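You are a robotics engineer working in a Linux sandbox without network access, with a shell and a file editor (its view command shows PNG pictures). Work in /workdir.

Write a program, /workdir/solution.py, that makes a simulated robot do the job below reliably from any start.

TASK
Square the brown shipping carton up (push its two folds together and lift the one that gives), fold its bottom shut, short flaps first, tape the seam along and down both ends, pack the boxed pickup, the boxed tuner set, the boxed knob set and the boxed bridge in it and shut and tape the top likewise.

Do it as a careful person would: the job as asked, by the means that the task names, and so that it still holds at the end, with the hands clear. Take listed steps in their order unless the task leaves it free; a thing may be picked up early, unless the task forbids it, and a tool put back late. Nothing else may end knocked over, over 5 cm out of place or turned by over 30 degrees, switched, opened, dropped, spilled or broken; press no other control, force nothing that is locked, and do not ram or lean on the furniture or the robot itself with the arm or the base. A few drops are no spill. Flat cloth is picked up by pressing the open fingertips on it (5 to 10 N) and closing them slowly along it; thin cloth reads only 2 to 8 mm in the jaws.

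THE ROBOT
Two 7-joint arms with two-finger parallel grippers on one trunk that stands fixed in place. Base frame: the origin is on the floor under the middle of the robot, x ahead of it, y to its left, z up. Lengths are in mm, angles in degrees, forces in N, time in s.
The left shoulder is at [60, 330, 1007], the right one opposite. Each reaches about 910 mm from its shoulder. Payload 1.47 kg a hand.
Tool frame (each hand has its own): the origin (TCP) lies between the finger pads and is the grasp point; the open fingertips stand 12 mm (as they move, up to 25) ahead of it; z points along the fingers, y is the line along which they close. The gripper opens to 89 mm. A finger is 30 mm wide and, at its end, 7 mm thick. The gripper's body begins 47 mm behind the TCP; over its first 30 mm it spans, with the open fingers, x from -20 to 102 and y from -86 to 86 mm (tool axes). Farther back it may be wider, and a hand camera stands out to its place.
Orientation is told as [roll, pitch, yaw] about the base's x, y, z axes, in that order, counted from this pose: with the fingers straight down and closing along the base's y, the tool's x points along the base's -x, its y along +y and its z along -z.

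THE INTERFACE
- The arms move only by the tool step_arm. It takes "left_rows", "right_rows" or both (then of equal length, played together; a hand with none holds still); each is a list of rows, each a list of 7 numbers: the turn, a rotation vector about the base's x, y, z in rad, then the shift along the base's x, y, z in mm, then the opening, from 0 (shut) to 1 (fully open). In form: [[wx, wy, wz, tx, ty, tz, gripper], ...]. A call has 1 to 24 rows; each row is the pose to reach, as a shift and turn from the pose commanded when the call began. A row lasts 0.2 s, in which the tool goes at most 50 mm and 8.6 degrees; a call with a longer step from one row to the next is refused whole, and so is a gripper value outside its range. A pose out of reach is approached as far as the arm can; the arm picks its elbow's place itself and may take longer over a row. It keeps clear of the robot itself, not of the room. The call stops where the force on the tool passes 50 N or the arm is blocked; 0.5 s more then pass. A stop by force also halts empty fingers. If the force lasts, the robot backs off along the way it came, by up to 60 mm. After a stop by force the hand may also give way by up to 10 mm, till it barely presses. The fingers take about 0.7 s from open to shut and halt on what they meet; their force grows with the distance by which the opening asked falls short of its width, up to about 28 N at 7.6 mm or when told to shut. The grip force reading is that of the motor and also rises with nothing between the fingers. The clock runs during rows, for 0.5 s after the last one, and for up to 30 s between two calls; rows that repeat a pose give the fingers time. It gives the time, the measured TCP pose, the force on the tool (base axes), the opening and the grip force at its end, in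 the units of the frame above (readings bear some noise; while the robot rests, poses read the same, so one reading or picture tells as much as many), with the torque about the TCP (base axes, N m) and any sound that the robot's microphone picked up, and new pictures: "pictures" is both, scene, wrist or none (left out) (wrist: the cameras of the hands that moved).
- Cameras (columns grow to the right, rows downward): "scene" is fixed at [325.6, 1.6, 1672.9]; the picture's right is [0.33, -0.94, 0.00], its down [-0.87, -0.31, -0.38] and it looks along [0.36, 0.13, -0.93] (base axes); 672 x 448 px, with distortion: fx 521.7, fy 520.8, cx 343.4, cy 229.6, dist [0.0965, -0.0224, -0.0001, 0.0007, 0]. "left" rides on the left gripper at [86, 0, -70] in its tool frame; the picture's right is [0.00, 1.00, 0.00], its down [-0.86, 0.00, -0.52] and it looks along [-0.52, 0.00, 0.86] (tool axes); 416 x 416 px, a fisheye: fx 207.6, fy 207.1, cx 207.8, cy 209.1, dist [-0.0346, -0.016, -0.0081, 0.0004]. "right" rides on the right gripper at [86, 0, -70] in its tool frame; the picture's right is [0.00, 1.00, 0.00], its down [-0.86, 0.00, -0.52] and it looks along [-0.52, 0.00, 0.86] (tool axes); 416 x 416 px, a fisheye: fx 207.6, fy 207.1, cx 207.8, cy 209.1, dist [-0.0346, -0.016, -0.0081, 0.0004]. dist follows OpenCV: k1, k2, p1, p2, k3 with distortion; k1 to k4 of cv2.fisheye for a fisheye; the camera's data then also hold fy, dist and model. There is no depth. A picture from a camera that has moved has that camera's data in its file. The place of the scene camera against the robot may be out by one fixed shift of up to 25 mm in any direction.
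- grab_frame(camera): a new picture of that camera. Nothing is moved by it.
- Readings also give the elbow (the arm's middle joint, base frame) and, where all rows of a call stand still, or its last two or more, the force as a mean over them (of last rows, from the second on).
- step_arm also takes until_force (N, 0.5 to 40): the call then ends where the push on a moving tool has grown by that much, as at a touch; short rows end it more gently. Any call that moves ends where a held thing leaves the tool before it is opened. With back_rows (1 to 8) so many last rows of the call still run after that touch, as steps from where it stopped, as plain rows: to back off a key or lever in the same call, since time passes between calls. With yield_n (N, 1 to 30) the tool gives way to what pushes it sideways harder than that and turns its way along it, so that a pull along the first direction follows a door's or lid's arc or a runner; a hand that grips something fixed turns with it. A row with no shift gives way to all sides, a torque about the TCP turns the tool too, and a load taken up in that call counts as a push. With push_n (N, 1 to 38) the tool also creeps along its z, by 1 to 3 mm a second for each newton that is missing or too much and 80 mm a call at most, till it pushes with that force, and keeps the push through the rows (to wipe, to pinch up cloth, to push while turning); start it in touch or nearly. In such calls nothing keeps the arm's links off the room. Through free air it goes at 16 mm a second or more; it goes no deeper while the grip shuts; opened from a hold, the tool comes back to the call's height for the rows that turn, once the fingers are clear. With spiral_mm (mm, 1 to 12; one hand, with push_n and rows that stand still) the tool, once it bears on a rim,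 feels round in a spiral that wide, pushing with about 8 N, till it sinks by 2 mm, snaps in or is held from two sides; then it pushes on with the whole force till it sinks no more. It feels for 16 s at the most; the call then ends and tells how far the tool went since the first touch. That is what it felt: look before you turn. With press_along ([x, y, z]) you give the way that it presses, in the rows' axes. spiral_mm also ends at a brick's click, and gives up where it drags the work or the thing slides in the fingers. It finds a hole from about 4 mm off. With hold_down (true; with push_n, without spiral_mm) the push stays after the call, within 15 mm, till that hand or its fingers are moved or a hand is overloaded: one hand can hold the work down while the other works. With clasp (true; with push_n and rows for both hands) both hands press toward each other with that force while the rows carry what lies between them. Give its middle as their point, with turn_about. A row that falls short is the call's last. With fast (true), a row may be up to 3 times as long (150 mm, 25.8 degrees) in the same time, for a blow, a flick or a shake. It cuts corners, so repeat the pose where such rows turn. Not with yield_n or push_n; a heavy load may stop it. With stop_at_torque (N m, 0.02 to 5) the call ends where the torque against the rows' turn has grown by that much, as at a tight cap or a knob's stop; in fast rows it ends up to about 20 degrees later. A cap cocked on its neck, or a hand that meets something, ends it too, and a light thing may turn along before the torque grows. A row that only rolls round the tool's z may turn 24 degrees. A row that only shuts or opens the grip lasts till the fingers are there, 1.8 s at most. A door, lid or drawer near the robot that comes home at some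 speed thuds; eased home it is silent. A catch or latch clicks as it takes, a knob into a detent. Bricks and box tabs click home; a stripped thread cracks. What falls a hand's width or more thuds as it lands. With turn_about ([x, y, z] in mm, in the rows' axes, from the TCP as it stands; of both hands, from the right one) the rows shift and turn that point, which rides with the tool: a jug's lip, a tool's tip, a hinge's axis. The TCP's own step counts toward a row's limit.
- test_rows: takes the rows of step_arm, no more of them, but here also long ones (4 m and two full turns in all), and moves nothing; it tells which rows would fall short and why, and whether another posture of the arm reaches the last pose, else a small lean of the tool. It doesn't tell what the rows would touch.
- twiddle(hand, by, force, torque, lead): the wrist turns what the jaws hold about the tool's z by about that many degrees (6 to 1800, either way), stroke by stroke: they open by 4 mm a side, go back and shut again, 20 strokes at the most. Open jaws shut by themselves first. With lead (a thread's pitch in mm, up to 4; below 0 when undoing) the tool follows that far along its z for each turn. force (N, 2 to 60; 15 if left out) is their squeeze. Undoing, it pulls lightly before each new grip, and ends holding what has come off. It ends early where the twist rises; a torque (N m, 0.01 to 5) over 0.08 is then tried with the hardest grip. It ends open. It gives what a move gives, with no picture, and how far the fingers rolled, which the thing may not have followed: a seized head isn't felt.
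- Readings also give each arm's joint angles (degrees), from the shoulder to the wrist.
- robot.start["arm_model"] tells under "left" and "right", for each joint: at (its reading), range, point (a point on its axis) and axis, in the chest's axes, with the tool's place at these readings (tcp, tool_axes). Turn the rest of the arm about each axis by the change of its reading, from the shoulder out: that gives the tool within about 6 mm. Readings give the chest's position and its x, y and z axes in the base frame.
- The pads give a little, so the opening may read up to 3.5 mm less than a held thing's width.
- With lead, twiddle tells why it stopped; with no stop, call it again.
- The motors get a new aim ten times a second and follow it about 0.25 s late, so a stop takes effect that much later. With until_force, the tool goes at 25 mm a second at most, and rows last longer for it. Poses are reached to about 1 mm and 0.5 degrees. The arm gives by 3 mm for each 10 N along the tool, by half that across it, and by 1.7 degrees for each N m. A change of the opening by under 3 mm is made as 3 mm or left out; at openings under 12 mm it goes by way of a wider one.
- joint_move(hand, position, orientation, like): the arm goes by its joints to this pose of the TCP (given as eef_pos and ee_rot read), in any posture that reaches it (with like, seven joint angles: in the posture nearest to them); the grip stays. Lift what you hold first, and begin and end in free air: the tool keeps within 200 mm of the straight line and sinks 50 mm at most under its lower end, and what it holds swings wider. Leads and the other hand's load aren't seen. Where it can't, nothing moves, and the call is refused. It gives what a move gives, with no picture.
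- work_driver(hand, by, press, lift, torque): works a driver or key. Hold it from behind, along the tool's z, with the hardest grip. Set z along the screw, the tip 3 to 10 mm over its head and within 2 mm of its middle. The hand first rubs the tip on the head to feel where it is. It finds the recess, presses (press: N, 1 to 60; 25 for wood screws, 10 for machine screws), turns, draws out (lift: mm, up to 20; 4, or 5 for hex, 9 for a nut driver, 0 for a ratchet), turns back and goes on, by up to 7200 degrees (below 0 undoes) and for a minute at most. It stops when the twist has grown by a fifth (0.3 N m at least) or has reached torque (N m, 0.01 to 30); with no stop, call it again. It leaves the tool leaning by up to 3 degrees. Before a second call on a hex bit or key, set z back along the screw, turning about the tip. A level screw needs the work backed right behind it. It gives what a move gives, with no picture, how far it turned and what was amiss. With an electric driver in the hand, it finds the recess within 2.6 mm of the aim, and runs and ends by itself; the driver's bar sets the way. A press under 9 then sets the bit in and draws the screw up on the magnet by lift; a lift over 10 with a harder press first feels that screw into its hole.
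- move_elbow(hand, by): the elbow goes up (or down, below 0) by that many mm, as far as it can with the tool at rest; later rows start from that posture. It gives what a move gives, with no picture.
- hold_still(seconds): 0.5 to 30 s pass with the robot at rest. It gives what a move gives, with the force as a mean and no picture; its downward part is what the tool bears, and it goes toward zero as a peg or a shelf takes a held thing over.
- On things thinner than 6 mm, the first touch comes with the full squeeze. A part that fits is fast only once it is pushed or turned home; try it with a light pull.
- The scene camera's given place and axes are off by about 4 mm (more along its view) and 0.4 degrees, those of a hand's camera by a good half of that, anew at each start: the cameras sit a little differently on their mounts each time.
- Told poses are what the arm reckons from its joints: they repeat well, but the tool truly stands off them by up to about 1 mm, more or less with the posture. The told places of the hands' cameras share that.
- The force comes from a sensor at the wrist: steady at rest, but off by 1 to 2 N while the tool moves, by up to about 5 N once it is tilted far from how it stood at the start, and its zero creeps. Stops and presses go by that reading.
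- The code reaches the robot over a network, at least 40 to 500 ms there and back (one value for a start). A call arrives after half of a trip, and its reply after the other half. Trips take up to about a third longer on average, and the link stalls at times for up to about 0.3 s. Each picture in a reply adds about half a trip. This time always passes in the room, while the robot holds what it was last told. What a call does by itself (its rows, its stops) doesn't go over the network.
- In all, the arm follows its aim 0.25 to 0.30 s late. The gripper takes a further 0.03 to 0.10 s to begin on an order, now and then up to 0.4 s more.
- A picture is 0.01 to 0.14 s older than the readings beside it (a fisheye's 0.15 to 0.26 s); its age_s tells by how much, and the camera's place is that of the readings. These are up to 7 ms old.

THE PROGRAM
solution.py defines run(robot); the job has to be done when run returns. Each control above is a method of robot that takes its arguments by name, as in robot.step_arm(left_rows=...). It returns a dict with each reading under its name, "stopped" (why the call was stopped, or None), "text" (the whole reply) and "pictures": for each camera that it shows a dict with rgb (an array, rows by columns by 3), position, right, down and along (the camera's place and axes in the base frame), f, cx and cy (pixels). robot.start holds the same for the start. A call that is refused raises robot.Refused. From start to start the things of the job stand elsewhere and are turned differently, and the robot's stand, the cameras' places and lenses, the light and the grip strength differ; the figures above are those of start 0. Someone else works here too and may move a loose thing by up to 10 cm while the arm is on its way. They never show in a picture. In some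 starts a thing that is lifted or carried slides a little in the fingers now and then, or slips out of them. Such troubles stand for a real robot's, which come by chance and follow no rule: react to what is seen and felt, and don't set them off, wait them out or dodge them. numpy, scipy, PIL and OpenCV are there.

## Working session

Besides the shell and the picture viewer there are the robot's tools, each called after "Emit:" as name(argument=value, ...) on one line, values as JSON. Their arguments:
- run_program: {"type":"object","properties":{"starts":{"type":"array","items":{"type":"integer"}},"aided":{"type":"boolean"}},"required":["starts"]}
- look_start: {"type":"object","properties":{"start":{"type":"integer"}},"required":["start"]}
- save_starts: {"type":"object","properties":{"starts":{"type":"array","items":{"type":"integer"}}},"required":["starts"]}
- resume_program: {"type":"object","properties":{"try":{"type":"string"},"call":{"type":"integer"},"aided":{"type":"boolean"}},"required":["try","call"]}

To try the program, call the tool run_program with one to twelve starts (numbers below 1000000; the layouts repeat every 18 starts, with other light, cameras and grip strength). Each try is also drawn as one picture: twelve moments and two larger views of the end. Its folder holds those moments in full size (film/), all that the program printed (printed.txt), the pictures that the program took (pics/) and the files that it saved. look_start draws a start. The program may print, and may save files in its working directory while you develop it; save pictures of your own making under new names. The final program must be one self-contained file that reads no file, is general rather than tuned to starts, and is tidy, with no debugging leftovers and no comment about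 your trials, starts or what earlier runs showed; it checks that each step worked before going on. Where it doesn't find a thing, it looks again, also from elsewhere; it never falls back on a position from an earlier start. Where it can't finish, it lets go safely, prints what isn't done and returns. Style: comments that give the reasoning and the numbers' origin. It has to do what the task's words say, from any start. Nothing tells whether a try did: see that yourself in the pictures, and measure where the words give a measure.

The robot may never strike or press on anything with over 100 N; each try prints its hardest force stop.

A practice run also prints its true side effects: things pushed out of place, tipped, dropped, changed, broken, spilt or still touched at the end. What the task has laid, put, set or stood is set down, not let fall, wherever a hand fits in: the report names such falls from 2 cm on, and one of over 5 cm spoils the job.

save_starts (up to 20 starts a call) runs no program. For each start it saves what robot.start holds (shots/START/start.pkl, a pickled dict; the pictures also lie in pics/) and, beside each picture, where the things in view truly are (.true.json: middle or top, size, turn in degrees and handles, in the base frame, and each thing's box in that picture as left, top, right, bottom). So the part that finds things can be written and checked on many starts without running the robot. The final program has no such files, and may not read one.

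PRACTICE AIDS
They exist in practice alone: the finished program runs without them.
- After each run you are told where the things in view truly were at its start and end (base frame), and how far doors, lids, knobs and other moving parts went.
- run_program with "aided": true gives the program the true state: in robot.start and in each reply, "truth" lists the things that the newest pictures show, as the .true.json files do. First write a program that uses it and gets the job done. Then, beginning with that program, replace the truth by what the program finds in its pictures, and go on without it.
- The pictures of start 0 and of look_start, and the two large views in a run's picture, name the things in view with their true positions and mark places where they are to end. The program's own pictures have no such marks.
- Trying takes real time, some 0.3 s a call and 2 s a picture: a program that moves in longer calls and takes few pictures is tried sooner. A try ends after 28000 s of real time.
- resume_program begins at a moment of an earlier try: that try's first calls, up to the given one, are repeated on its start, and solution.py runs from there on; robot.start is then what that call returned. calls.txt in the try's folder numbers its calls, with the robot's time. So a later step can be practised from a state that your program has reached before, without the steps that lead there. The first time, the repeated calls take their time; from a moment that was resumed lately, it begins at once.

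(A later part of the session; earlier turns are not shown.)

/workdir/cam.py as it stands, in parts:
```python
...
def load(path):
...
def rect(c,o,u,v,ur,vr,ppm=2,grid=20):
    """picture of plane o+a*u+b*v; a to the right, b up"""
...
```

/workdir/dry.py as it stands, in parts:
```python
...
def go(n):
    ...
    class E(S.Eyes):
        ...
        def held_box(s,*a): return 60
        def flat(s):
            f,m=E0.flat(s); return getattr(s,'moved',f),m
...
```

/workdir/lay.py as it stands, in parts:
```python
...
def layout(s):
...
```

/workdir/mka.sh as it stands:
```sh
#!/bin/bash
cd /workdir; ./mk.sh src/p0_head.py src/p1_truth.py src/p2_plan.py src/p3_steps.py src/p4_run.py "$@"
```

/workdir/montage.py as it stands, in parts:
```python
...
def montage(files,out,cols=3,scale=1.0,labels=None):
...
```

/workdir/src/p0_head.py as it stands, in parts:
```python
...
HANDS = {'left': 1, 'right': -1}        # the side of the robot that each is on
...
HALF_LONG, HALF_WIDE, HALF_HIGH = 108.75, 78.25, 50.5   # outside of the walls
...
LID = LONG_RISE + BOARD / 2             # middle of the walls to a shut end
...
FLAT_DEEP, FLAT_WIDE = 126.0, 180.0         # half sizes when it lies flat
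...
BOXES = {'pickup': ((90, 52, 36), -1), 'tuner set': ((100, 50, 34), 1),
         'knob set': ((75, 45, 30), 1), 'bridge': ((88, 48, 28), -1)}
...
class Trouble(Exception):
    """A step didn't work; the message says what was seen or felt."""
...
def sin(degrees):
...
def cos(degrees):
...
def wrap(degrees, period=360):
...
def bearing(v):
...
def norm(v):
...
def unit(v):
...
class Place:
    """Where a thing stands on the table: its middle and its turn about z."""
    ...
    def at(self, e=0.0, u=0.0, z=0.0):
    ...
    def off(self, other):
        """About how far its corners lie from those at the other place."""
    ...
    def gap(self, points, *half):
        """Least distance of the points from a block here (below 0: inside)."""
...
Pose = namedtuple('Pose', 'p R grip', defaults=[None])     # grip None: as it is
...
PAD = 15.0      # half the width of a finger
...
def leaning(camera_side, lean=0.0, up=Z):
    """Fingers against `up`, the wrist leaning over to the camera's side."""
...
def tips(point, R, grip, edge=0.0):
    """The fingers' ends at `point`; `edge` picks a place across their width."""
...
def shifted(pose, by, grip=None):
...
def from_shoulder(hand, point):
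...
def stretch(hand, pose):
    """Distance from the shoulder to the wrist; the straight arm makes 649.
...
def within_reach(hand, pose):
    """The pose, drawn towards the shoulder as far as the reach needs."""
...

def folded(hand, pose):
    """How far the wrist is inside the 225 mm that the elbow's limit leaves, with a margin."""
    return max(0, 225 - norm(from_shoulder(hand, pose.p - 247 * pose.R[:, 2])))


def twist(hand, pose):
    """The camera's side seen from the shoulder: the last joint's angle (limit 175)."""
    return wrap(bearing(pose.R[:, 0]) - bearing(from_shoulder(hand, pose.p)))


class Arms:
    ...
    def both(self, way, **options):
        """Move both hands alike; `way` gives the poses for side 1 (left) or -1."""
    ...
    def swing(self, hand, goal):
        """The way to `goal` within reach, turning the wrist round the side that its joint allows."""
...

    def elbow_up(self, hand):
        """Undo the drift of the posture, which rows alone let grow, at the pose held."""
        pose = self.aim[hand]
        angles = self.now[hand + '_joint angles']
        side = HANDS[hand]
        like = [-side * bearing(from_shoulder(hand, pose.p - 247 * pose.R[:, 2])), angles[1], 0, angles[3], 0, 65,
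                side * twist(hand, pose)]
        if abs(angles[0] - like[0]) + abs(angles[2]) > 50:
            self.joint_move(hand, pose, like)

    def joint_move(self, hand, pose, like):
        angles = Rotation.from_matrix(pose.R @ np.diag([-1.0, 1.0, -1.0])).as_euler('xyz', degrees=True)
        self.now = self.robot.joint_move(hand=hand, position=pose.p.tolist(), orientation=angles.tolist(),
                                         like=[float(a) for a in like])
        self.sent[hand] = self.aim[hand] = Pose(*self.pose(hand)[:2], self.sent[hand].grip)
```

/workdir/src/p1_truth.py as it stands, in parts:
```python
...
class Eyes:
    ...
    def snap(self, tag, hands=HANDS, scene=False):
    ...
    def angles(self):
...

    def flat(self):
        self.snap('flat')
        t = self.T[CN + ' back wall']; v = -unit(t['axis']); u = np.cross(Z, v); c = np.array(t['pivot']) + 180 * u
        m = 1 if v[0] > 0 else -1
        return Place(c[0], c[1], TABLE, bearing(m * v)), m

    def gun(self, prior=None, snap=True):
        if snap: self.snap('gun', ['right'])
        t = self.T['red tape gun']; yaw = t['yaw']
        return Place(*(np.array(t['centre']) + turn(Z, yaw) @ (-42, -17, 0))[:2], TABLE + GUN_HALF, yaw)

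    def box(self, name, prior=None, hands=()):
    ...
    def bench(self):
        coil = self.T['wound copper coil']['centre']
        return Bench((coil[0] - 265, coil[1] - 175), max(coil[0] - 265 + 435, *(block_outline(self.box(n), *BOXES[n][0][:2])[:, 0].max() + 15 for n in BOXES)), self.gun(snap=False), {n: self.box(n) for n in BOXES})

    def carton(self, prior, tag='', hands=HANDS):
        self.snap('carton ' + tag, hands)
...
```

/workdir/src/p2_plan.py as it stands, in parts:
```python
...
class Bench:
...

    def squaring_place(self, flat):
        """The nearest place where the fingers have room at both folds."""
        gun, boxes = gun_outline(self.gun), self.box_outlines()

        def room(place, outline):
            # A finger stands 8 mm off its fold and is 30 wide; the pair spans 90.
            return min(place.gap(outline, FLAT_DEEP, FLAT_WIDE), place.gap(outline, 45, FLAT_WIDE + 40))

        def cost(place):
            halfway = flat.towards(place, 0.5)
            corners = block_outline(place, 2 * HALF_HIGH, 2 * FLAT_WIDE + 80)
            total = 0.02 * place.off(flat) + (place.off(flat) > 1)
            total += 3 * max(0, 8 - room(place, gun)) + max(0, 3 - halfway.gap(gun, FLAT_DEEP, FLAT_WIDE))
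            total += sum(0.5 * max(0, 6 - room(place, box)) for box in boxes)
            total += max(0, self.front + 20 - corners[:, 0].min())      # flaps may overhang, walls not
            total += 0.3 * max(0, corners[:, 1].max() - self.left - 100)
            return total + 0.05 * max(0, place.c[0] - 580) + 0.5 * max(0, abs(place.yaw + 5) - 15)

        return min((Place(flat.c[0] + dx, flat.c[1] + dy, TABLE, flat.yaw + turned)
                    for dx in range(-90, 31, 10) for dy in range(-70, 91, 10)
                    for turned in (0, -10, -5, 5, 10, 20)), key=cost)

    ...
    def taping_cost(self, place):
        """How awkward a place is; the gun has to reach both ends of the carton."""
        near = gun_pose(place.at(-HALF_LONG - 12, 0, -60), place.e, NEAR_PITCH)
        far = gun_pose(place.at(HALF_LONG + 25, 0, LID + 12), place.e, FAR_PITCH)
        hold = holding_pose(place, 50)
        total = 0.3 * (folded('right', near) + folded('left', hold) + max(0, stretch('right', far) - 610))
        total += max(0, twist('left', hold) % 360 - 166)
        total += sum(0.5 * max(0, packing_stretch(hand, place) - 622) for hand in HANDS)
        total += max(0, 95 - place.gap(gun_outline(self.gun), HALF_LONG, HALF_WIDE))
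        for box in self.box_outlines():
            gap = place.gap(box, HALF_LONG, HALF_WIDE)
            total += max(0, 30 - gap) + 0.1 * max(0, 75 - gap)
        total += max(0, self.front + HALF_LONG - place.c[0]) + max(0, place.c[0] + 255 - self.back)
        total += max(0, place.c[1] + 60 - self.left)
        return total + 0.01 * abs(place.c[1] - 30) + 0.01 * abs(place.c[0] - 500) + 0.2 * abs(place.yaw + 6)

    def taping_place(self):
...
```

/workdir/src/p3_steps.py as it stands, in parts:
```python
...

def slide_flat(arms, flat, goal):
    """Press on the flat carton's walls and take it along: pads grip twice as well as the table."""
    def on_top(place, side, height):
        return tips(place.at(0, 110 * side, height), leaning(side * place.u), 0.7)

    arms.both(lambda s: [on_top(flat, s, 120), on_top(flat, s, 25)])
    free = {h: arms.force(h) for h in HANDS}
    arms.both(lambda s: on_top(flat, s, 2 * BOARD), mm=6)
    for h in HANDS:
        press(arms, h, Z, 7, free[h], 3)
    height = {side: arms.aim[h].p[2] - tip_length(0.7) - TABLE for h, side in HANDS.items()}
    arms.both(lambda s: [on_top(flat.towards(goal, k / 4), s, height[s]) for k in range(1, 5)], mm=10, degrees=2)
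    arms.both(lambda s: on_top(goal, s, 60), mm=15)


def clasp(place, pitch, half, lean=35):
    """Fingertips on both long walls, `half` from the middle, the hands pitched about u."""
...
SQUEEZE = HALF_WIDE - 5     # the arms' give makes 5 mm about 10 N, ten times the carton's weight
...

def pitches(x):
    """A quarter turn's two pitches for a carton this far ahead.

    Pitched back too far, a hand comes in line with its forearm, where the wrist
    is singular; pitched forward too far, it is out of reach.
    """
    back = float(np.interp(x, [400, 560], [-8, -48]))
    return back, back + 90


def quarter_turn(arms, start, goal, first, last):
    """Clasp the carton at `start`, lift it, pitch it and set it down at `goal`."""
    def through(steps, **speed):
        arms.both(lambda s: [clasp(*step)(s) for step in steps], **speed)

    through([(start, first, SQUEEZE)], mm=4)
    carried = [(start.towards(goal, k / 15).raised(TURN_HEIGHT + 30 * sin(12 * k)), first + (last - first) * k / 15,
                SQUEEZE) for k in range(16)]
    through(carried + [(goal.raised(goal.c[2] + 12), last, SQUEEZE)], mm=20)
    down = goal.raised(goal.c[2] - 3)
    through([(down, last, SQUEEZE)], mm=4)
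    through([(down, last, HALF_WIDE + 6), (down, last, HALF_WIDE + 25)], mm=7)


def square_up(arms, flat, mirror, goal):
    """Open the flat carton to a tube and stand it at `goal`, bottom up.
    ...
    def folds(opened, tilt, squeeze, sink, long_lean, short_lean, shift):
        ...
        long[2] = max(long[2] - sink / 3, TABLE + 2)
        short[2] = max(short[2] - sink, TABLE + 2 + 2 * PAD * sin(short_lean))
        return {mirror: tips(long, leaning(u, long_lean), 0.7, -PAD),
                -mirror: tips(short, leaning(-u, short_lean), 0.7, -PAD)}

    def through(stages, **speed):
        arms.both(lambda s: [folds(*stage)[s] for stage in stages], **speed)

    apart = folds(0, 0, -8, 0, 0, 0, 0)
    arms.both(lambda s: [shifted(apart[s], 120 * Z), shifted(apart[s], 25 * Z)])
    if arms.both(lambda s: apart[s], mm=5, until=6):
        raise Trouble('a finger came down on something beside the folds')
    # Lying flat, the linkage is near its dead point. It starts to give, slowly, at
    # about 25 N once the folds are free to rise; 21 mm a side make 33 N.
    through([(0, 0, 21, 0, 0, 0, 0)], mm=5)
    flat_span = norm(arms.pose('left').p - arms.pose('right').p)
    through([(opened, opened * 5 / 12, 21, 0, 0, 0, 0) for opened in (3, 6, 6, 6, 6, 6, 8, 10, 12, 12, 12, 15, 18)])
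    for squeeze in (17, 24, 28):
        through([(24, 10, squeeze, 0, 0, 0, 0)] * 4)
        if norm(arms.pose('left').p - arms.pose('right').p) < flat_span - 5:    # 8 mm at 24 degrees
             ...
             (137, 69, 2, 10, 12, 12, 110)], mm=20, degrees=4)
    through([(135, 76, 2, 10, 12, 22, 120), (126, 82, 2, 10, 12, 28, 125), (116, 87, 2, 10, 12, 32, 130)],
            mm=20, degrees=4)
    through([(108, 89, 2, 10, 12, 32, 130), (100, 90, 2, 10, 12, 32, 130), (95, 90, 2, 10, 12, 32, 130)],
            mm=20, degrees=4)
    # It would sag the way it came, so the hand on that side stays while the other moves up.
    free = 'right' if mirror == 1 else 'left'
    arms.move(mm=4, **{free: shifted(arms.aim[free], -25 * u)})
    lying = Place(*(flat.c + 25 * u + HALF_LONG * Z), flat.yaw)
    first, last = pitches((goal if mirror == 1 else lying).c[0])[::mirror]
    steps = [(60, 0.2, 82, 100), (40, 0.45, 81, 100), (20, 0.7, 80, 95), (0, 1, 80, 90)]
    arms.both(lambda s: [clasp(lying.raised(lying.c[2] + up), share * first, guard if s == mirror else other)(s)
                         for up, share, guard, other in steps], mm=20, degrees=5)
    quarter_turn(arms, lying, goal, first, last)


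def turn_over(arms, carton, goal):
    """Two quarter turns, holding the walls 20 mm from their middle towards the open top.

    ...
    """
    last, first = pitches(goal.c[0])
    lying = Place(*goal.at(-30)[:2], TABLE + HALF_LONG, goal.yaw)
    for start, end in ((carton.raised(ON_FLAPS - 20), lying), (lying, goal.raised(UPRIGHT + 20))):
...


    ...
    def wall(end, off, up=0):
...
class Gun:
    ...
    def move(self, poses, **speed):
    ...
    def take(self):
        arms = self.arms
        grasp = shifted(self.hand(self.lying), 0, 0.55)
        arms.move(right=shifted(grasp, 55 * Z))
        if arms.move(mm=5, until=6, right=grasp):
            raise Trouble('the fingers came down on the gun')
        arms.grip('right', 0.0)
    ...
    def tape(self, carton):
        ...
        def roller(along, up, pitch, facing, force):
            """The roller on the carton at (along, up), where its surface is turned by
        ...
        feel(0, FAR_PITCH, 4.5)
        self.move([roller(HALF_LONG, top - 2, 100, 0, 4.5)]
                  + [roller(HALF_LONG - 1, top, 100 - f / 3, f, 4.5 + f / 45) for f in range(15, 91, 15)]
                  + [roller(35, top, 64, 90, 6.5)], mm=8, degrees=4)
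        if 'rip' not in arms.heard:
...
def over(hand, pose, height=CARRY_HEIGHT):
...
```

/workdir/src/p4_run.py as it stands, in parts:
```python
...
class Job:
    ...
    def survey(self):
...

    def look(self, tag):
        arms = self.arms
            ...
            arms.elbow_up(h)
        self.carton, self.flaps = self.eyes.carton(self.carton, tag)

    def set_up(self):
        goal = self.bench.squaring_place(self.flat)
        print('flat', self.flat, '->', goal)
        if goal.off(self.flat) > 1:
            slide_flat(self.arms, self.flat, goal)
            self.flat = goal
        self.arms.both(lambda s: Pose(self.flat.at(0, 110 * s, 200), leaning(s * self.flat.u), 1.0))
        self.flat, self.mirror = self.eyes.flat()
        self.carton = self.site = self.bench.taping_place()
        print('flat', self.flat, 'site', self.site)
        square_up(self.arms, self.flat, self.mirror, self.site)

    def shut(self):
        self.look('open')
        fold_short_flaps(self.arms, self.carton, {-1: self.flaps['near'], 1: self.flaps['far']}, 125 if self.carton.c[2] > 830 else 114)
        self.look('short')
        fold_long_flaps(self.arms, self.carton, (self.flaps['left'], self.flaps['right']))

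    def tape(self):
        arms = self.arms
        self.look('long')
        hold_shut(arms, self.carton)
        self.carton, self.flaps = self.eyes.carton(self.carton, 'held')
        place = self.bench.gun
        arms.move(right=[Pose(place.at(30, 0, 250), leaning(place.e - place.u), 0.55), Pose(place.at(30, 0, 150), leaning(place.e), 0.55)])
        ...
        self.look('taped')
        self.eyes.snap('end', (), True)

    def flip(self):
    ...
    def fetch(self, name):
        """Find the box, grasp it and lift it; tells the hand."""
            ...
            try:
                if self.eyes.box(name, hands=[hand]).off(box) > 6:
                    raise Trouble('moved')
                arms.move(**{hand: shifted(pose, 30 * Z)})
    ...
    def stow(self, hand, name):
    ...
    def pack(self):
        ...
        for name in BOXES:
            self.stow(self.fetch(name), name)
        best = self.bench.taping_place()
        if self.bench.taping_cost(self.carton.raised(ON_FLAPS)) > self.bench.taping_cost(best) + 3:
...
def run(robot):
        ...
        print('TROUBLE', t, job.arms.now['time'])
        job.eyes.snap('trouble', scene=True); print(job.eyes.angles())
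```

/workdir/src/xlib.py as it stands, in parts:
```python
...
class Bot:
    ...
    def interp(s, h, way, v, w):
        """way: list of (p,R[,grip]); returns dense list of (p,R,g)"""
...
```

View /workdir/tmp/m.png

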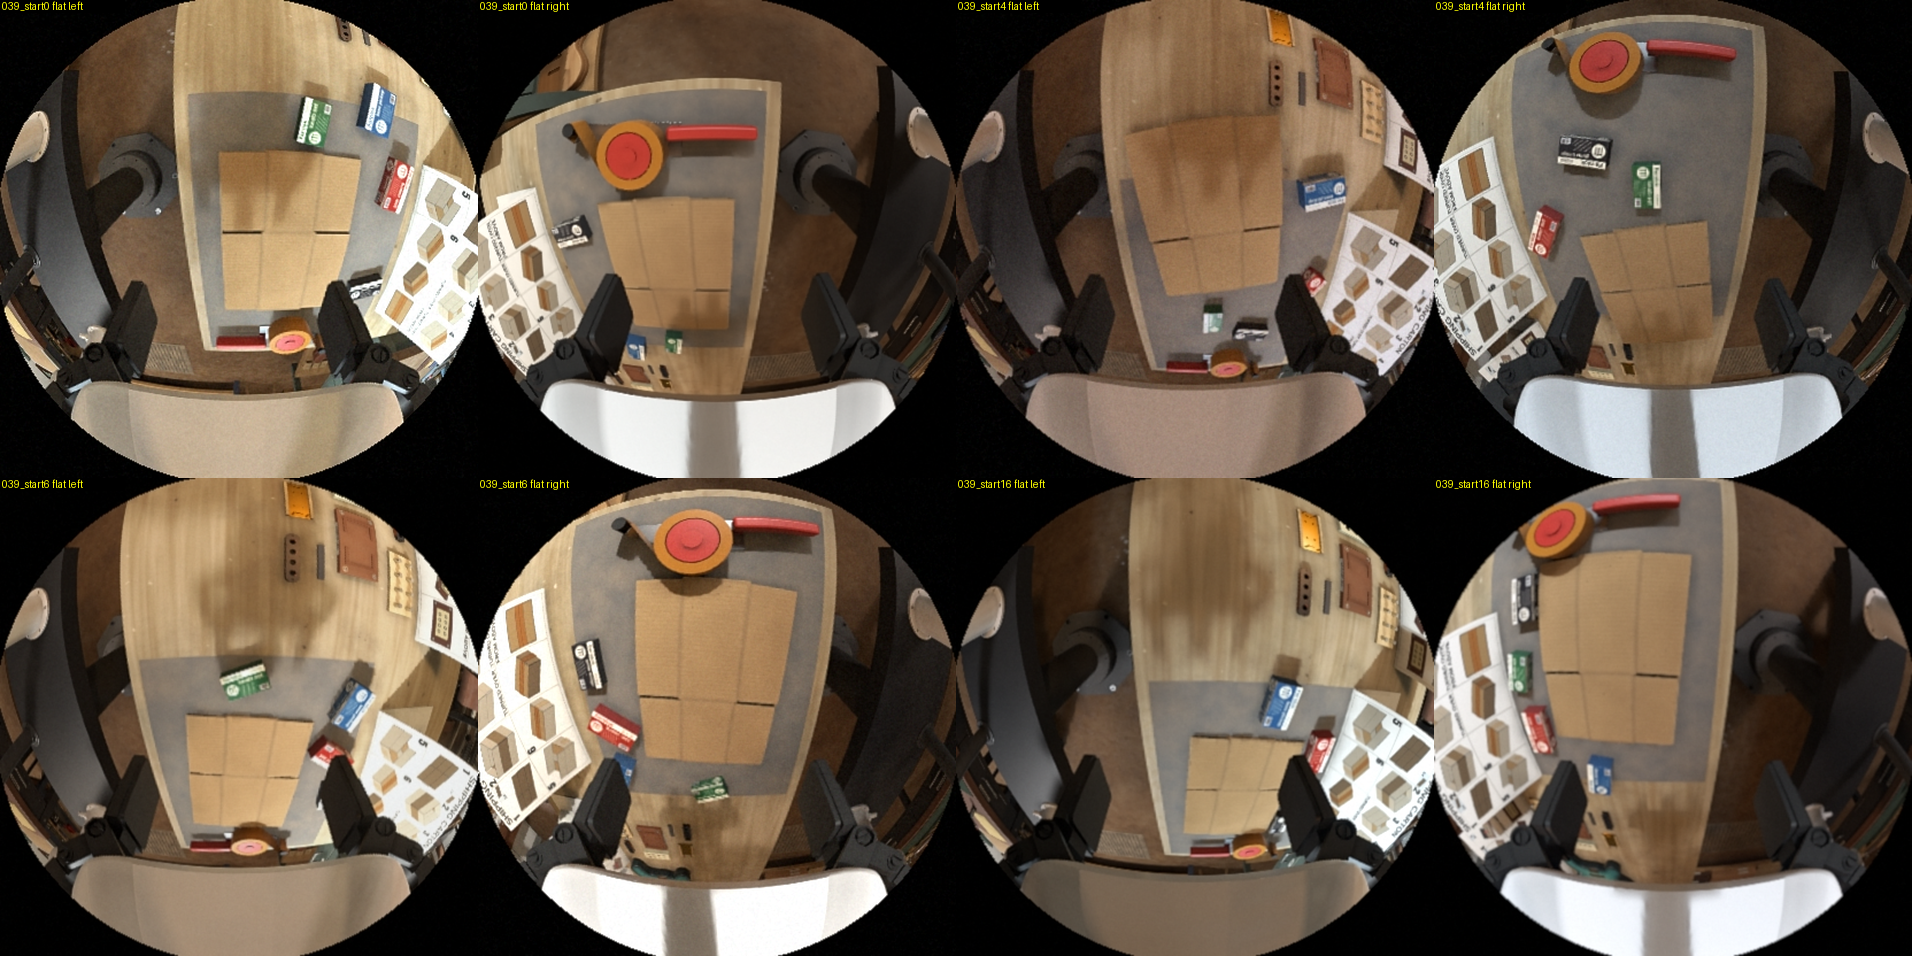

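```bash
cd /workdir && python3 - <<'E'
s=open('src/p2_plan.py').read()
s=s.replace('''            total = 0.02 * place.off(flat) + (place.off(flat) > 1)
            total += 3 * max(0, 8 - room(place, gun)) + max(0, 3 - halfway.gap(gun, FLAT_DEEP, FLAT_WIDE))
            total += sum(0.5 * max(0, 6 - room(place, box)) for box in boxes)
''','''            total = 0.02 * place.off(flat) + 3 * (place.off(flat) > 1)
            total += max(0, 3 - halfway.gap(gun, FLAT_DEEP, FLAT_WIDE))
            for outline in (gun, *boxes):
                total += float(np.interp(room(place, outline), [-200, 3, 6, 20], [410, 6, 2, 0]))
''')
s=s.replace("for dx in range(-90, 31, 10) for dy in range(-70, 91, 10)","for dx in range(-120, 41, 10) for dy in range(-90, 91, 10)")
open('src/p2_plan.py','w').write(s)

s=open('src/p3_steps.py').read()
s=s.replace('''    arms.both(lambda s: [on_top(flat, s, 120), on_top(flat, s, 25)])
''','''    # Along the line in which they close, the fingers give and creep by about 10 mm.
    goal = Place(*(goal.c + np.clip((goal.c - flat.c) @ flat.e, -10, 10) * flat.e), goal.yaw)
''')
s=s.replace('''    def on_top(place, side, height):
        return tips(place.at(0, 110 * side, height), leaning(side * place.u), 0.7)

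''','')
s=s.replace('''def slide_flat(''','''def on_top(flat, side, height):
    return tips(flat.at(0, 110 * side, height), leaning(side * flat.u), 0.7)


def beside_fold(flat, side, height):
    return tips(flat.at(0, (FLAT_WIDE + 8) * side, height), leaning(side * flat.u), 0.7, -PAD)


def slide_flat(''')
s=s.replace('''    apart = folds(0, 0, -8, 0, 0, 0, 0)
    arms.both(lambda s: [shifted(apart[s], 120 * Z), shifted(apart[s], 25 * Z)])
    if arms.both(lambda s: apart[s], mm=5, until=6):
''','''    if arms.both(lambda s: beside_fold(flat, s, 2), mm=5, until=6):
''')
s=s.replace('''        arms.move(right=shifted(grasp, 55 * Z))
''','''        arms.move(right=shifted(grasp, 55 * Z))
        self.eyes.snap('gun low', ['right'])
''')
s=s.replace('''        self.move([roller(HALF_LONG, top - 2, 100, 0, 4.5)]
                  + [roller(HALF_LONG - 1, top, 100 - f / 3, f, 4.5 + f / 45) for f in range(15, 91, 15)]
''','''        self.move([roller(HALF_LONG, top - 8, 100, 0, 4.5)], mm=8)
        print('  far wall', arms.heard)
        self.move([roller(HALF_LONG, top - 2, 100, 0, 4.5)]
                  + [roller(HALF_LONG - 1, top, 100 - f / 3, f, 4.5 + f / 45) for f in range(15, 91, 15)]
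''')
open('src/p3_steps.py','w').write(s)

s=open('src/p4_run.py').read()
i=s.index("    def set_up("); j=s.index("    def shut(")
s=s[:i]+'''    def set_up(self):
        arms = self.arms
        for attempt in range(6):
            flat = self.flat
            goal = self.bench.squaring_place(flat)
            print('flat', flat, '->', goal)
            approach = on_top if goal.off(flat) > 1 else beside_fold
            arms.both(lambda s: [approach(flat, s, 120), approach(flat, s, 45)])
            self.flat, self.mirror = self.eyes.flat('low')
            if self.flat.off(flat) < 8:
                if approach is beside_fold:
                    self.carton = self.site = self.bench.taping_place()
                    print('site', self.site)
                    arms.both(lambda s: approach(self.flat, s, 20))
                    return square_up(arms, self.flat, self.mirror, self.site)
                arms.both(lambda s: approach(self.flat, s, 25))
                slide_flat(arms, self.flat, goal)
                flat = goal
            arms.both(lambda s: Pose(flat.at(0, 110 * s, 220), leaning(s * flat.u), 1.0))
            self.flat, self.mirror = self.eyes.flat()
            self.bench = self.eyes.bench()
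        raise Trouble('no place')

'''+s[j:]
s=s.replace('''        self.eyes.snap('end', (), True)
''','''        c = self.carton
        hands = {1: 'left', -1: 'right'} if c.c[1] > 0 else {1: 'right', -1: 'left'}
        ways = {}
        for end, h in hands.items():
            side = HANDS[h]
            pose = within_reach(h, Pose(c.at(end * 125, 70 * side, LID + 60), leaning(side * c.u + end * c.e), 1.0))
            ways[h] = arms.swing(h, pose)
        arms.move(**ways)
        self.eyes.carton(c, 'ends')
        self.eyes.snap('end', (), True)
        self.look('after', False)
''')
s=s.replace('''    def look(self, tag):''','''    def look(self, tag, snap=True):''').replace('''        self.carton, self.flaps = self.eyes.carton(self.carton, tag)
''','''        if snap:
            self.carton, self.flaps = self.eyes.carton(self.carton, tag)
''')
s=s.replace('''        job.eyes.snap('trouble', scene=True); print(job.eyes.angles())''','''        job.eyes.snap('trouble', scene=True); print(job.eyes.angles())
        if 'gun left' in str(t):
            job.arms.holding['right'] = None
            job.arms.move(**{h: shifted(job.arms.aim[h], (max(1060, job.arms.aim[h].p[2]) - job.arms.aim[h].p[2]) * Z) for h in HANDS})
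            job.survey()''')
s=s.replace('''                self.eyes.box(name, hands=[hand])
        raise''','''                self.eyes.snap('lost ' + name, HANDS, True)
        raise''')
s=s.replace('''            self.stow(self.fetch(name), name)
''','''            for attempt in range(3):
                hand = self.fetch(name)
                try:
                    self.stow(hand, name)
                    break
                except Trouble as t:
                    if 'left the' not in str(t): raise
                    print('  LOST', t, self.arms.pose(hand).p)
                    self.arms.holding[hand] = None
                    self.arms.move(**{hand: over(hand, shifted(self.arms.aim[hand], 0, 0.3))})
                    self.eyes.snap('lost ' + name, HANDS, True)
                    self.look('lost')
                    print(self.eyes.T['boxed ' + name])
                    if self.carton.gap(self.eyes.box(name).c[None], HALF_LONG, HALF_WIDE) < 0:
                        self.level[BOXES[name][1]] += BOXES[name][0][2]
                        break
''')
open('src/p4_run.py','w').write(s)
s=open('src/p1_truth.py').read()
s=s.replace("""    def flat(self):
        self.snap('flat')""","""    def flat(self, tag=''):
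        self.snap('flat' + tag)""")
s=s.replace("""        coil = self.T['wound copper coil']['centre']
""","""        coil = self.T['wound copper coil']['centre']
        leaf = self.T.get('carton leaflet')
        if leaf: print('leaflet', leaf)
""")
s=s.replace("max(coil[0] - 265 + 435,","max(coil[0] - 265 + 455,")
open('src/p1_truth.py','w').write(s)
s=open('dry.py').read()
s=s.replace("def flat(s):","def flat(s,*a):")
open('dry.py','w').write(s)
E
./mka.sh; time python3 dry.py 0 2 3 4 6 7 9 10 11 13 16 2>&1 | cut -c1-170 | grep -v "far wall" | grep -v "pickup'"
```

```text
built
#### start 0
    flat (615, 45) turned -0 -> (535, 35) turned 0
    flat (535, 35) turned 0 -> (535, 35) turned 0
    site (550, 30) turned -6
      pull left [816. 187. 802.] [801. 213. 802.]
      pull right [814. -77. 794.] [758. -98. 794.]
    time 491 calls 222
    ! tape:1147 r 0 j7 0 3 [29, 0, 11, 115, 0, 65, -175]
    ! look:1090 r 0 j7 0 4 [15, 1, 25, 118, 0, 62, -175]
    ! look:1091 r 3 j7 0 3 [30, -2, 10, 108, 1, 73, -172]
#### start 2
    flat (487, -192) turned 8 -> (447, -162) turned 3
    flat (447, -162) turned 3 -> (447, -162) turned 3
    site (550, -70) turned -6
    time 456 calls 212
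    ! square_up:733 l 0 j5 1 8 [65, 9, -20, 135, 175, 18, -59]
    ! quarter_turn:673 l 0 j5 0 5 [77, 11, -32, 134, 175, 18, -55]
    ! quarter_turn:676 l 0 j5 0 10 [122, 8, -76, 130, 175, 7, -47]
    ! tape:1147 l 3 j7 0 9 [23, 8, 18, 118, -3, 54, 172]
    ! look:1090 l 4 j7 0 4 [23, 5, 18, 113, -2, 62, 171]
#### start 3
    flat (393, 84) turned -12 -> (393, 84) turned -12
    site (390, 120) turned -6
    time 480 calls 211
    ! tape:973 r 4 j5 0 1 [81, -14, -5, 160, 171, 57, -50]
    ! tape:976 r 3 j5 0 1 [81, -7, -5, 161, 172, 64, -52]
    ! tape:978 r 5 j5 0 3 [80, -3, -5, 161, 170, 68, -49]
    ! put_back:916 r 0 j2 0 6 [85, -116, -77, 126, 152, -64, -122]
    ! put_back:917 r 0 j2 0 4 [79, -116, -90, 125, 131, -73, -157]
    ! look:1090 r 0 j6 1 5 [122, -56, -60, 119, 134, -95, -104]
    ! look:1091 r 2 j6 0 5 [123, -53, -61, 117, 136, -93, -99]
    ! tape:966 l 3 j4 0 9 [12, -49, -1, 178, 63, 34, 85]
#### start 4
    flat (558, 98) turned 8 -> (478, 58) turned 3
    flat (478, 58) turned 3 -> (478, 58) turned 3
    site (500, 40) turned -6
    time 500 calls 220
    ! tape:1147 r 2 j7 0 7 [48, -1, -3, 129, 0, 52, -173]
    ! look:1090 r 2 j7 0 4 [48, -5, -3, 124, 0, 61, -173]
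    ! quarter_turn:676 r 41 j4 0 38 [61, -6, -19, 140, 116, 2, 11]
#### start 6
    leaflet {'name': 'carton leaflet', 'centre': [935.0, -130.0, 873.0], 'size': [420.0, 193.0, 265.0], 'yaw': -85.0, 'tilt': 0, 'foot_top_z': [740.0, 1005.0], 'box': [53
    flat (533, -124) turned -4 -> (433, -104) turned 1
    leaflet {'name': 'carton leaflet', 'centre': [935.0, -130.0, 873.0], 'size': [420.0, 193.0, 265.0], 'yaw': -85.0, 'tilt': 0, 'foot_top_z': [740.0, 1005.0], 'box': [53
    flat (433, -104) turned 1 -> (433, -104) turned 1
    site (520, -50) turned -6
      pull right [ 746. -173.  796.] [ 723. -193.  796.]
    shift (520, -50) turned -6 -> (500, 30) turned -6
    time 507 calls 233
    ! quarter_turn:676 l 39 j4 1 41 [53, -7, -6, 142, 104, 4, 24]
    ! tape:976 r 6 j4 0 2 [5, -37, 18, 175, 117, 81, -14]
    ! tape:1147 l 5 j7 0 9 [40, -3, 1, 119, 0, 65, 170]
    ! look:1090 l 5 j7 0 4 [40, -5, 1, 112, 0, 73, 170]
    ! tape:1147 r 0 j7 0 7 [32, -3, 13, 131, 1, 52, -175]
    ! look:1090 r 0 j7 0 4 [32, -6, 12, 126, 2, 61, -175]
#### start 7
    flat (547, -151) turned -29 -> (537, -151) turned -19
    flat (537, -151) turned -19 -> (537, -151) turned -19
    site (500, 30) turned -6
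      pull left [777.  -1. 803.] [767.  59. 803.]
      pull right [ 777. -264.  796.] [ 747. -212.  796.]
    time 509 calls 227
    ! tape:1147 r 1 j7 0 7 [50, -7, -6, 123, -1, 64, -174]
    ! look:1090 r 1 j7 0 4 [50, -9, -6, 116, -1, 73, -174]
#### start 9
    flat (475, -50) turned -13 -> (475, -50) turned -13
    site (490, 40) turned -6
    time 467 calls 207
    ! tape:1147 r 2 j7 0 7 [45, -3, 2, 131, 0, 52, -173]
    ! look:1090 r 2 j7 0 4 [45, -6, 2, 126, 0, 61, -173]
    ! grasp_box:1019 l stretch 637
#### start 10
    flat (496, -76) turned 9 -> (496, -76) turned 9
    site (480, 50) turned -6
    time 480 calls 212
    ! tape:1147 r 4 j7 0 7 [44, -3, 4, 130, 0, 52, -171]
    ! look:1090 r 4 j7 0 4 [44, -6, 4, 125, 0, 61, -171]
#### start 11
    flat (562, -106) turned 7 -> (472, -86) turned 2
    flat (472, -86) turned 2 -> (472, -86) turned 2
    site (530, -20) turned -6
      pull left [766.  52. 802.] [771.  82. 802.]
      pull right [752. -44. 798.] [729. -64. 798.]
    time 459 calls 222
    ! quarter_turn:676 l 42 j4 0 36 [39, -5, 2, 139, 108, 7, 17]
#### start 13
    flat (475, 20) turned -5 -> (475, 20) turned -5
    site (450, 80) turned -6
    time 482 calls 210
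#### start 16
    flat (630, -177) turned -4 -> (580, -167) turned 1
    flat (580, -167) turned 1 -> (580, -167) turned 1
    site (550, -70) turned -6
      pull left [788. -25. 803.] [743.  53. 803.]
    time 468 calls 217
    ! set_up:1104 l stretch 637
    ! tape:1147 l 4 j7 0 9 [26, 8, 15, 118, -2, 54, 171]
    ! look:1090 l 4 j7 0 4 [26, 6, 15, 116, -2, 58, 171]
real	1m6.849s
user	1m6.452s
sys	0m0.158s
```

```bash
cd /workdir && python3 - <<'E'
import cam, glob, lay, numpy as np
from montage import montage
ims=[];L=[]
for n in range(18):
    c=cam.load(glob.glob(f'shots/{n}/pics/*scene.png')[0])
    ims.append(cam.rect(c,(0,0,740),(0,-1,0),(1,0,0),(-450,600),(200,1080),.33,100)); 
    T=lay.layout(n); t=T.get('carton leaflet'); L.append(f"{n} {t and (t['centre'],t['yaw'])}")
montage(ims,'tmp/m.png',5,1,L)
E
```

```text
(no output)
```

View /workdir/tmp/m.png

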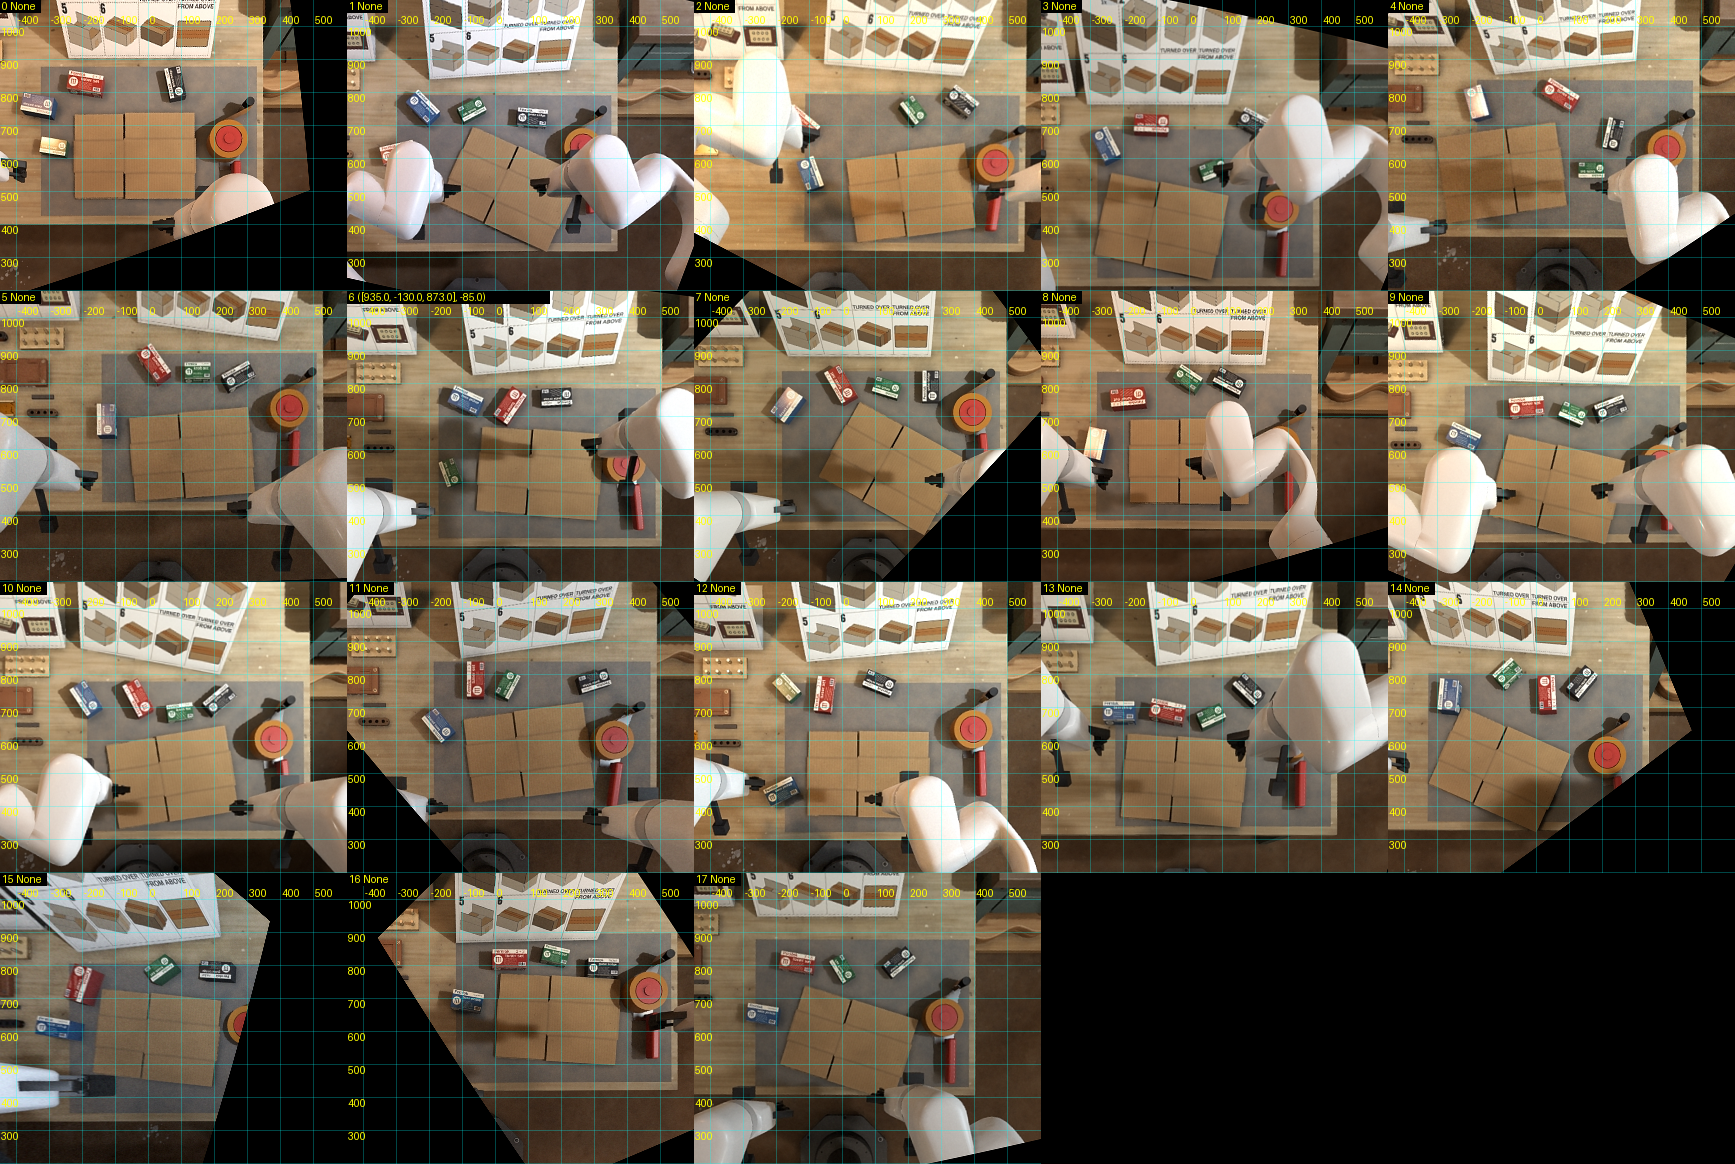

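```bash
cd /workdir && python3 - <<'E'
s=open('src/p0_head.py').read()
s=s.replace('''def twist(hand, pose):''','''def in_line(hand, pose):
    """How far a leaning hand comes within 15 degrees of pointing straight away from
    its shoulder. There the forearm's roll is at its limit, and the wrist singular."""
    return max(0, 15 - HANDS[hand] * wrap(bearing(from_shoulder(hand, pose.p)) - bearing(pose.R[:, 2])))


def twist(hand, pose):''')
open('src/p0_head.py','w').write(s)
s=open('src/p3_steps.py').read()
i=s.index('def pitches('); j=s.index('def quarter_turn(')
s=s[:i]+'''def pitches(back_at, ahead_at):
    """(cost, pitch back, pitch ahead) for a quarter turn between two places.

    Pitched back too far, a hand comes in line with its forearm; pitched ahead
    too far, it is out of reach.
    """
    def cost(back):
        total = 0.01 * abs(back + 20)
        for hand, side in HANDS.items():
            total += in_line(hand, clasp(back_at, back, SQUEEZE)(side))
            total += 0.5 * max(0, stretch(hand, clasp(ahead_at, back + 90, SQUEEZE)(side)) - 595)
        return total
    return min((cost(back), back, back + 90) for back in range(-50, -7, 3))


def lying_place(flat, mirror):
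    """Where squaring up leaves the carton, on a short wall."""
    return Place(*flat.at(0, 25 * mirror, HALF_LONG), flat.yaw)


'''+s[j:]
s=s.replace('''    lying = Place(*(flat.c + 25 * u + HALF_LONG * Z), flat.yaw)
    first, last = pitches((goal if mirror == 1 else lying).c[0])[::mirror]
''','''    lying = lying_place(flat, mirror)
    first, last = pitches(*(lying, goal)[::mirror])[1:][::mirror]
''')
s=s.replace('''    last, first = pitches(goal.c[0])
''','''    _, last, first = pitches(goal, carton)
''')
open('src/p3_steps.py','w').write(s)
s=open('src/p2_plan.py').read()
s=s.replace("def squaring_place(self, flat):","def squaring_place(self, flat, mirror):")
s=s.replace('''            return total + 0.05 * max(0, place.c[0] - 580)''','''            total += 0.3 * sum(in_line(hand, clasp(lying_place(place, mirror), -25, SQUEEZE)(side))
                               for hand, side in HANDS.items())
            return total + 0.05 * max(0, place.c[0] - 580)''')
s=s.replace("for turned in (0, -10, -5, 5, 10, 20))","for turned in (0, -20, -10, -5, 5, 10, 20))")
s=s.replace("total += max(0, twist('left', hold) % 360 - 166)","total += in_line('left', hold)")
open('src/p2_plan.py','w').write(s)
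s=open('src/p4_run.py').read()
s=s.replace("squaring_place(flat)","squaring_place(flat, self.mirror)")
s=s.replace("Pose(c.at(end * 125, 70 * side, LID + 60), leaning(side * c.u + end * c.e), 1.0)","Pose(c.at(125 if end > 0 else -175, 70 * side, LID + 60), leaning(side * c.u + (1 if end > 0 else -0.3) * c.e), 1.0)")
open('src/p4_run.py','w').write(s)
s=open('src/p1_truth.py').read()
s=s.replace("max(coil[0] - 265 + 455,","max(765, coil[0] - 265 + 455,").replace("        if leaf: print('leaflet', leaf)\n","").replace("        leaf = self.T.get('carton leaflet')\n","")
open('src/p1_truth.py','w').write(s)
E
./mka.sh; (python3 dry.py 0 2 3 4 6 > tmp/d1.txt 2>&1 &  python3 dry.py 7 9 10 11 13 16 > tmp/d2.txt 2>&1; wait); cat tmp/d1.txt tmp/d2.txt | cut -c1-170 | grep -v "far wall" | grep -v "pickup'"
```

```text
built
#### start 0
    flat (615, 45) turned -0 -> (535, 35) turned 0
    flat (535, 35) turned 0 -> (535, 35) turned 0
    site (550, 30) turned -6
      pull left [816. 187. 802.] [801. 213. 802.]
      pull right [814. -77. 794.] [758. -98. 794.]
    time 462 calls 218
    ! look:1107 r 44 j4 0 41 [26, -5, 5, 137, 73, 8, 46]
#### start 2
    flat (487, -192) turned 8 -> (427, -162) turned -2
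    flat (427, -162) turned -2 -> (427, -162) turned -2
    site (550, -70) turned -6
    time 457 calls 212
    ! square_up:749 l 0 j5 0 8 [46, 7, -1, 137, 175, 19, -59]
    ! quarter_turn:689 l 0 j5 3 2 [51, 7, -5, 139, 175, 24, -64]
    ! quarter_turn:692 l 0 j5 1 3 [63, 4, -17, 137, 175, 19, -64]
#### start 3
    flat (393, 84) turned -12 -> (353, 84) turned 8
    flat (353, 84) turned 8 -> (353, 84) turned 8
    site (390, 120) turned -6
    time 496 calls 218
    ! square_up:749 l 0 j4 15 6 [34, -49, -32, 181, 22, 18, 80]
    ! quarter_turn:689 l 0 j4 31 2 [40, -46, -30, 181, 34, 9, 72]
    ! quarter_turn:692 l 0 j4 1 5 [24, -56, -15, 181, 30, 27, 81]
    ! tape:989 r 4 j5 0 1 [82, -25, -5, 155, 171, 41, -50]
    ! tape:992 r 3 j5 0 1 [87, -4, -11, 161, 172, 68, -52]
    ! tape:994 r 5 j5 0 3 [86, -3, -12, 161, 170, 68, -49]
    ! put_back:932 r 0 j2 0 6 [85, -116, -77, 126, 152, -64, -122]
    ! put_back:933 r 0 j2 0 4 [79, -116, -90, 125, 131, -73, -157]
    ! look:1106 r 0 j6 1 5 [122, -56, -60, 119, 134, -95, -104]
    ! look:1107 r 2 j6 0 5 [123, -53, -61, 117, 136, -93, -99]
    ! tape:1163 r 0 j7 0 7 [98, -4, -28, 132, -3, 52, -175]
    ! tape:982 l 4 j4 0 7 [5, -50, -5, 177, 57, 40, 82]
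#### start 4
    flat (558, 98) turned 8 -> (478, 58) turned 3
    flat (478, 58) turned 3 -> (478, 58) turned 3
    site (500, 40) turned -6
    time 470 calls 216
    ! quarter_turn:692 r 40 j4 0 36 [63, -7, -21, 141, 110, 2, 17]
#### start 6
    flat (533, -124) turned -4 -> (433, -104) turned 1
    flat (433, -104) turned 1 -> (433, -104) turned 1
    site (530, -20) turned -6
      pull right [ 746. -173.  796.] [ 723. -154.  796.]
    time 480 calls 223
    ! quarter_turn:689 l 5 j5 0 0 [39, 2, 1, 143, 170, 19, -52]
    ! quarter_turn:692 l 5 j5 0 3 [40, 0, 1, 142, 170, 16, -51]
#### start 7
    flat (547, -151) turned -29 -> (537, -151) turned -19
    flat (537, -151) turned -19 -> (537, -151) turned -19
    site (500, 30) turned -6
      pull left [777.  -1. 803.] [767.  59. 803.]
      pull right [ 777. -264.  796.] [ 747. -212.  796.]
    time 477 calls 223
#### start 9
    flat (475, -50) turned -13 -> (475, -50) turned -13
    site (490, 40) turned -6
    time 437 calls 203
    ! grasp_box:1035 l stretch 637
#### start 10
    flat (496, -76) turned 9 -> (496, -76) turned 9
    site (480, 50) turned -6
    time 454 calls 208
#### start 11
    flat (562, -106) turned 7 -> (472, -86) turned 2
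    flat (472, -86) turned 2 -> (472, -86) turned 2
    site (530, -20) turned -6
      pull left [766.  52. 802.] [771.  82. 802.]
      pull right [752. -44. 798.] [729. -64. 798.]
    time 459 calls 222
#### start 13
    flat (475, 20) turned -5 -> (475, 20) turned -5
    site (450, 80) turned -6
    time 452 calls 206
    ! tape:1163 r 5 j7 0 7 [34, -7, 25, 134, 4, 52, 170]
#### start 16
    flat (630, -177) turned -4 -> (580, -167) turned 1
    flat (580, -167) turned 1 -> (580, -167) turned 1
    site (550, -70) turned -6
      pull left [788. -25. 803.] [743.  53. 803.]
    time 468 calls 217
    ! set_up:1120 l stretch 637
```

```bash
cd /workdir && python3 - <<'E'
s=open('src/p0_head.py').read()
i=s.index('def folded('); j=s.index('def twist(')
s=s[:i]+'''def posture(hand, pose):
    """The joint angles that give a pose with the elbow straight up.

    From the arm's model: upper arm and forearm are 297.7 and 351.2 long and
    cranked by 10.2 and 12.7 degrees. The side to which the wrist's offset points
    depends on the forearm's direction, so a few rounds are needed.
    """
    side, x, z = HANDS[hand], pose.R[:, 0], pose.R[:, 2]
    flange = from_shoulder(hand, pose.p - 247 * z)
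    forearm = unit(flange) - 0.7 * Z
    for _ in range(4):
        offset = unit(forearm - z * (forearm @ z))
        wrist = flange - 76 * offset
        reach, out = min(max(norm(wrist), 60), 648), unit(wrist * (1, 1, 0))
        at_shoulder, at_wrist = (math.degrees(math.acos((a * a + reach ** 2 - b * b) / (2 * a * reach)))
                                 for a, b in ((297.7, 351.2), (351.2, 297.7)))
        shoulder = bearing((wrist[2], wrist @ out)) - at_shoulder - 10.2
        elbow = at_shoulder + at_wrist + 22.9
        forearm = sin(shoulder + elbow) * out + cos(shoulder + elbow) * Z
    across = np.array([-out[1], out[0], 0])
    under = cos(shoulder + elbow) * out - sin(shoulder + elbow) * Z
    return [-side * bearing(out), shoulder, 0, elbow, -side * bearing((z @ under, z @ across)),
            math.degrees(math.acos(np.clip(forearm @ z, -1, 1))), side * bearing((x @ offset, pose.R[:, 1] @ offset))]


def strain(hand, pose):
    """Degrees by which a pose comes near the joints' limits or the wrist's singularity."""
    _, shoulder, _, elbow, roll, bend, spin = posture(hand, pose)
    return sum(max(0, over) for over in (-50 - shoulder, elbow - 168, abs(roll) - 155, 16 - bend, abs(spin) - 160,
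                                         (stretch(hand, pose) - 610) / 2))


'''+s[j:]
i=s.index('    def elbow_up('); j=s.index('    def joint_move(')
s=s[:i]+'''    def elbow_up(self, hand):
        """Undo the drift of the posture, which rows alone let grow, at the pose held."""
        pose = self.aim[hand]
        if np.abs(np.subtract(self.now[hand + '_joint angles'], posture(hand, pose))).max() > 25:
            self.joint_move(hand, pose)

'''+s[j:]
s=s.replace("def joint_move(self, hand, pose, like):","def joint_move(self, hand, pose):").replace("like=[float(a) for a in like])","like=[float(a) for a in posture(hand, pose)])")
open('src/p0_head.py','w').write(s)
E
python3 - <<'E'
import importlib.util, numpy as np, ik, time
spec=importlib.util.spec_from_file_location('sol','src/p0_head.py'); S=importlib.util.module_from_spec(spec); spec.loader.exec_module(S)
rng=np.random.default_rng(0)
for k in range(16):
    h=('left','right')[k%2]
    q=np.array([rng.uniform(0,50),rng.uniform(-30,50),0,rng.uniform(50,165),rng.uniform(-170,170),rng.uniform(10,100),rng.uniform(-170,170)])
    p,R=ik.fk(h,np.radians(q))[:2]
    print(h[0],q.round(),np.round(np.array(S.posture(h,S.Pose(p,R)))-q))
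t=time.time()
for k in range(1000): S.strain(h,S.Pose(p,R))
print(time.time()-t)
E
```

```text
l [  32.   -8.    0.   55. -164.   83.  140.] [-0. -0.  0.  0.  0.  0. -0.]
r [  30.   28.    0.  113.  148.   83. -169.] [-0. -0.  0.  0. -0. -0. -0.]
l [  43.  -27.    0.  134. -110.   88.   14.] [ 0. -0.  0.  0.  0.  0.  0.]
r [  15.    4.    0.   53. -128.   70.   50.] [-0. -0.  0.  0. -0.  0. -0.]
l [ 31.   1.   0. 165. 163.  72.  51.] [-0. -0.  0.  0. -0. -0.  0.]
r [ 34.   1.   0.  66.  75.  57. -65.] [-0. -0.  0.  0.  0.  0.  1.]
l [ 24.  41.   0. 157. -48.  61. -61.] [ 0. -0.  0. -0.  0.  0. -0.]
r [ 30.  -3.   0.  95. 133.  30.  42.] [-0. -0.  0.  0. -0. -0. -0.]
l [   4.   37.    0.  141.  -89.   89. -150.] [ 0. -0.  0. -0.  0.  0.  0.]
r [  17.  -18.    0.  102.  101.   31. -152.] [-0. -0.  0.  0. -0.  0. -0.]
l [ 20. -14.   0.  60.  27.  37.  58.] [-0. -0.  0.  0.  1.  0.  1.]
r [  10.   45.    0.   92. -134.   67.  145.] [ 0. -0.  0.  0.  0. -0.  0.]
l [ 22.  46.   0. 107. -25.  66. 168.] [ 0. -0.  0. -0.  0.  0. -0.]
r [ 47.   7.   0. 137.  -1.  58.  97.] [ 0. -0.  0. -0.  0.  0. -0.]
l [ 21.  29.   0. 132. 147.  20.  78.] [-0. -0.  0. -0. -1. -0. -1.]
r [ 46.  47.   0.  52. 124.  98. 155.] [ 0. -0.  0.  0. -0.  0.  0.]
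0.1076498031616211
```

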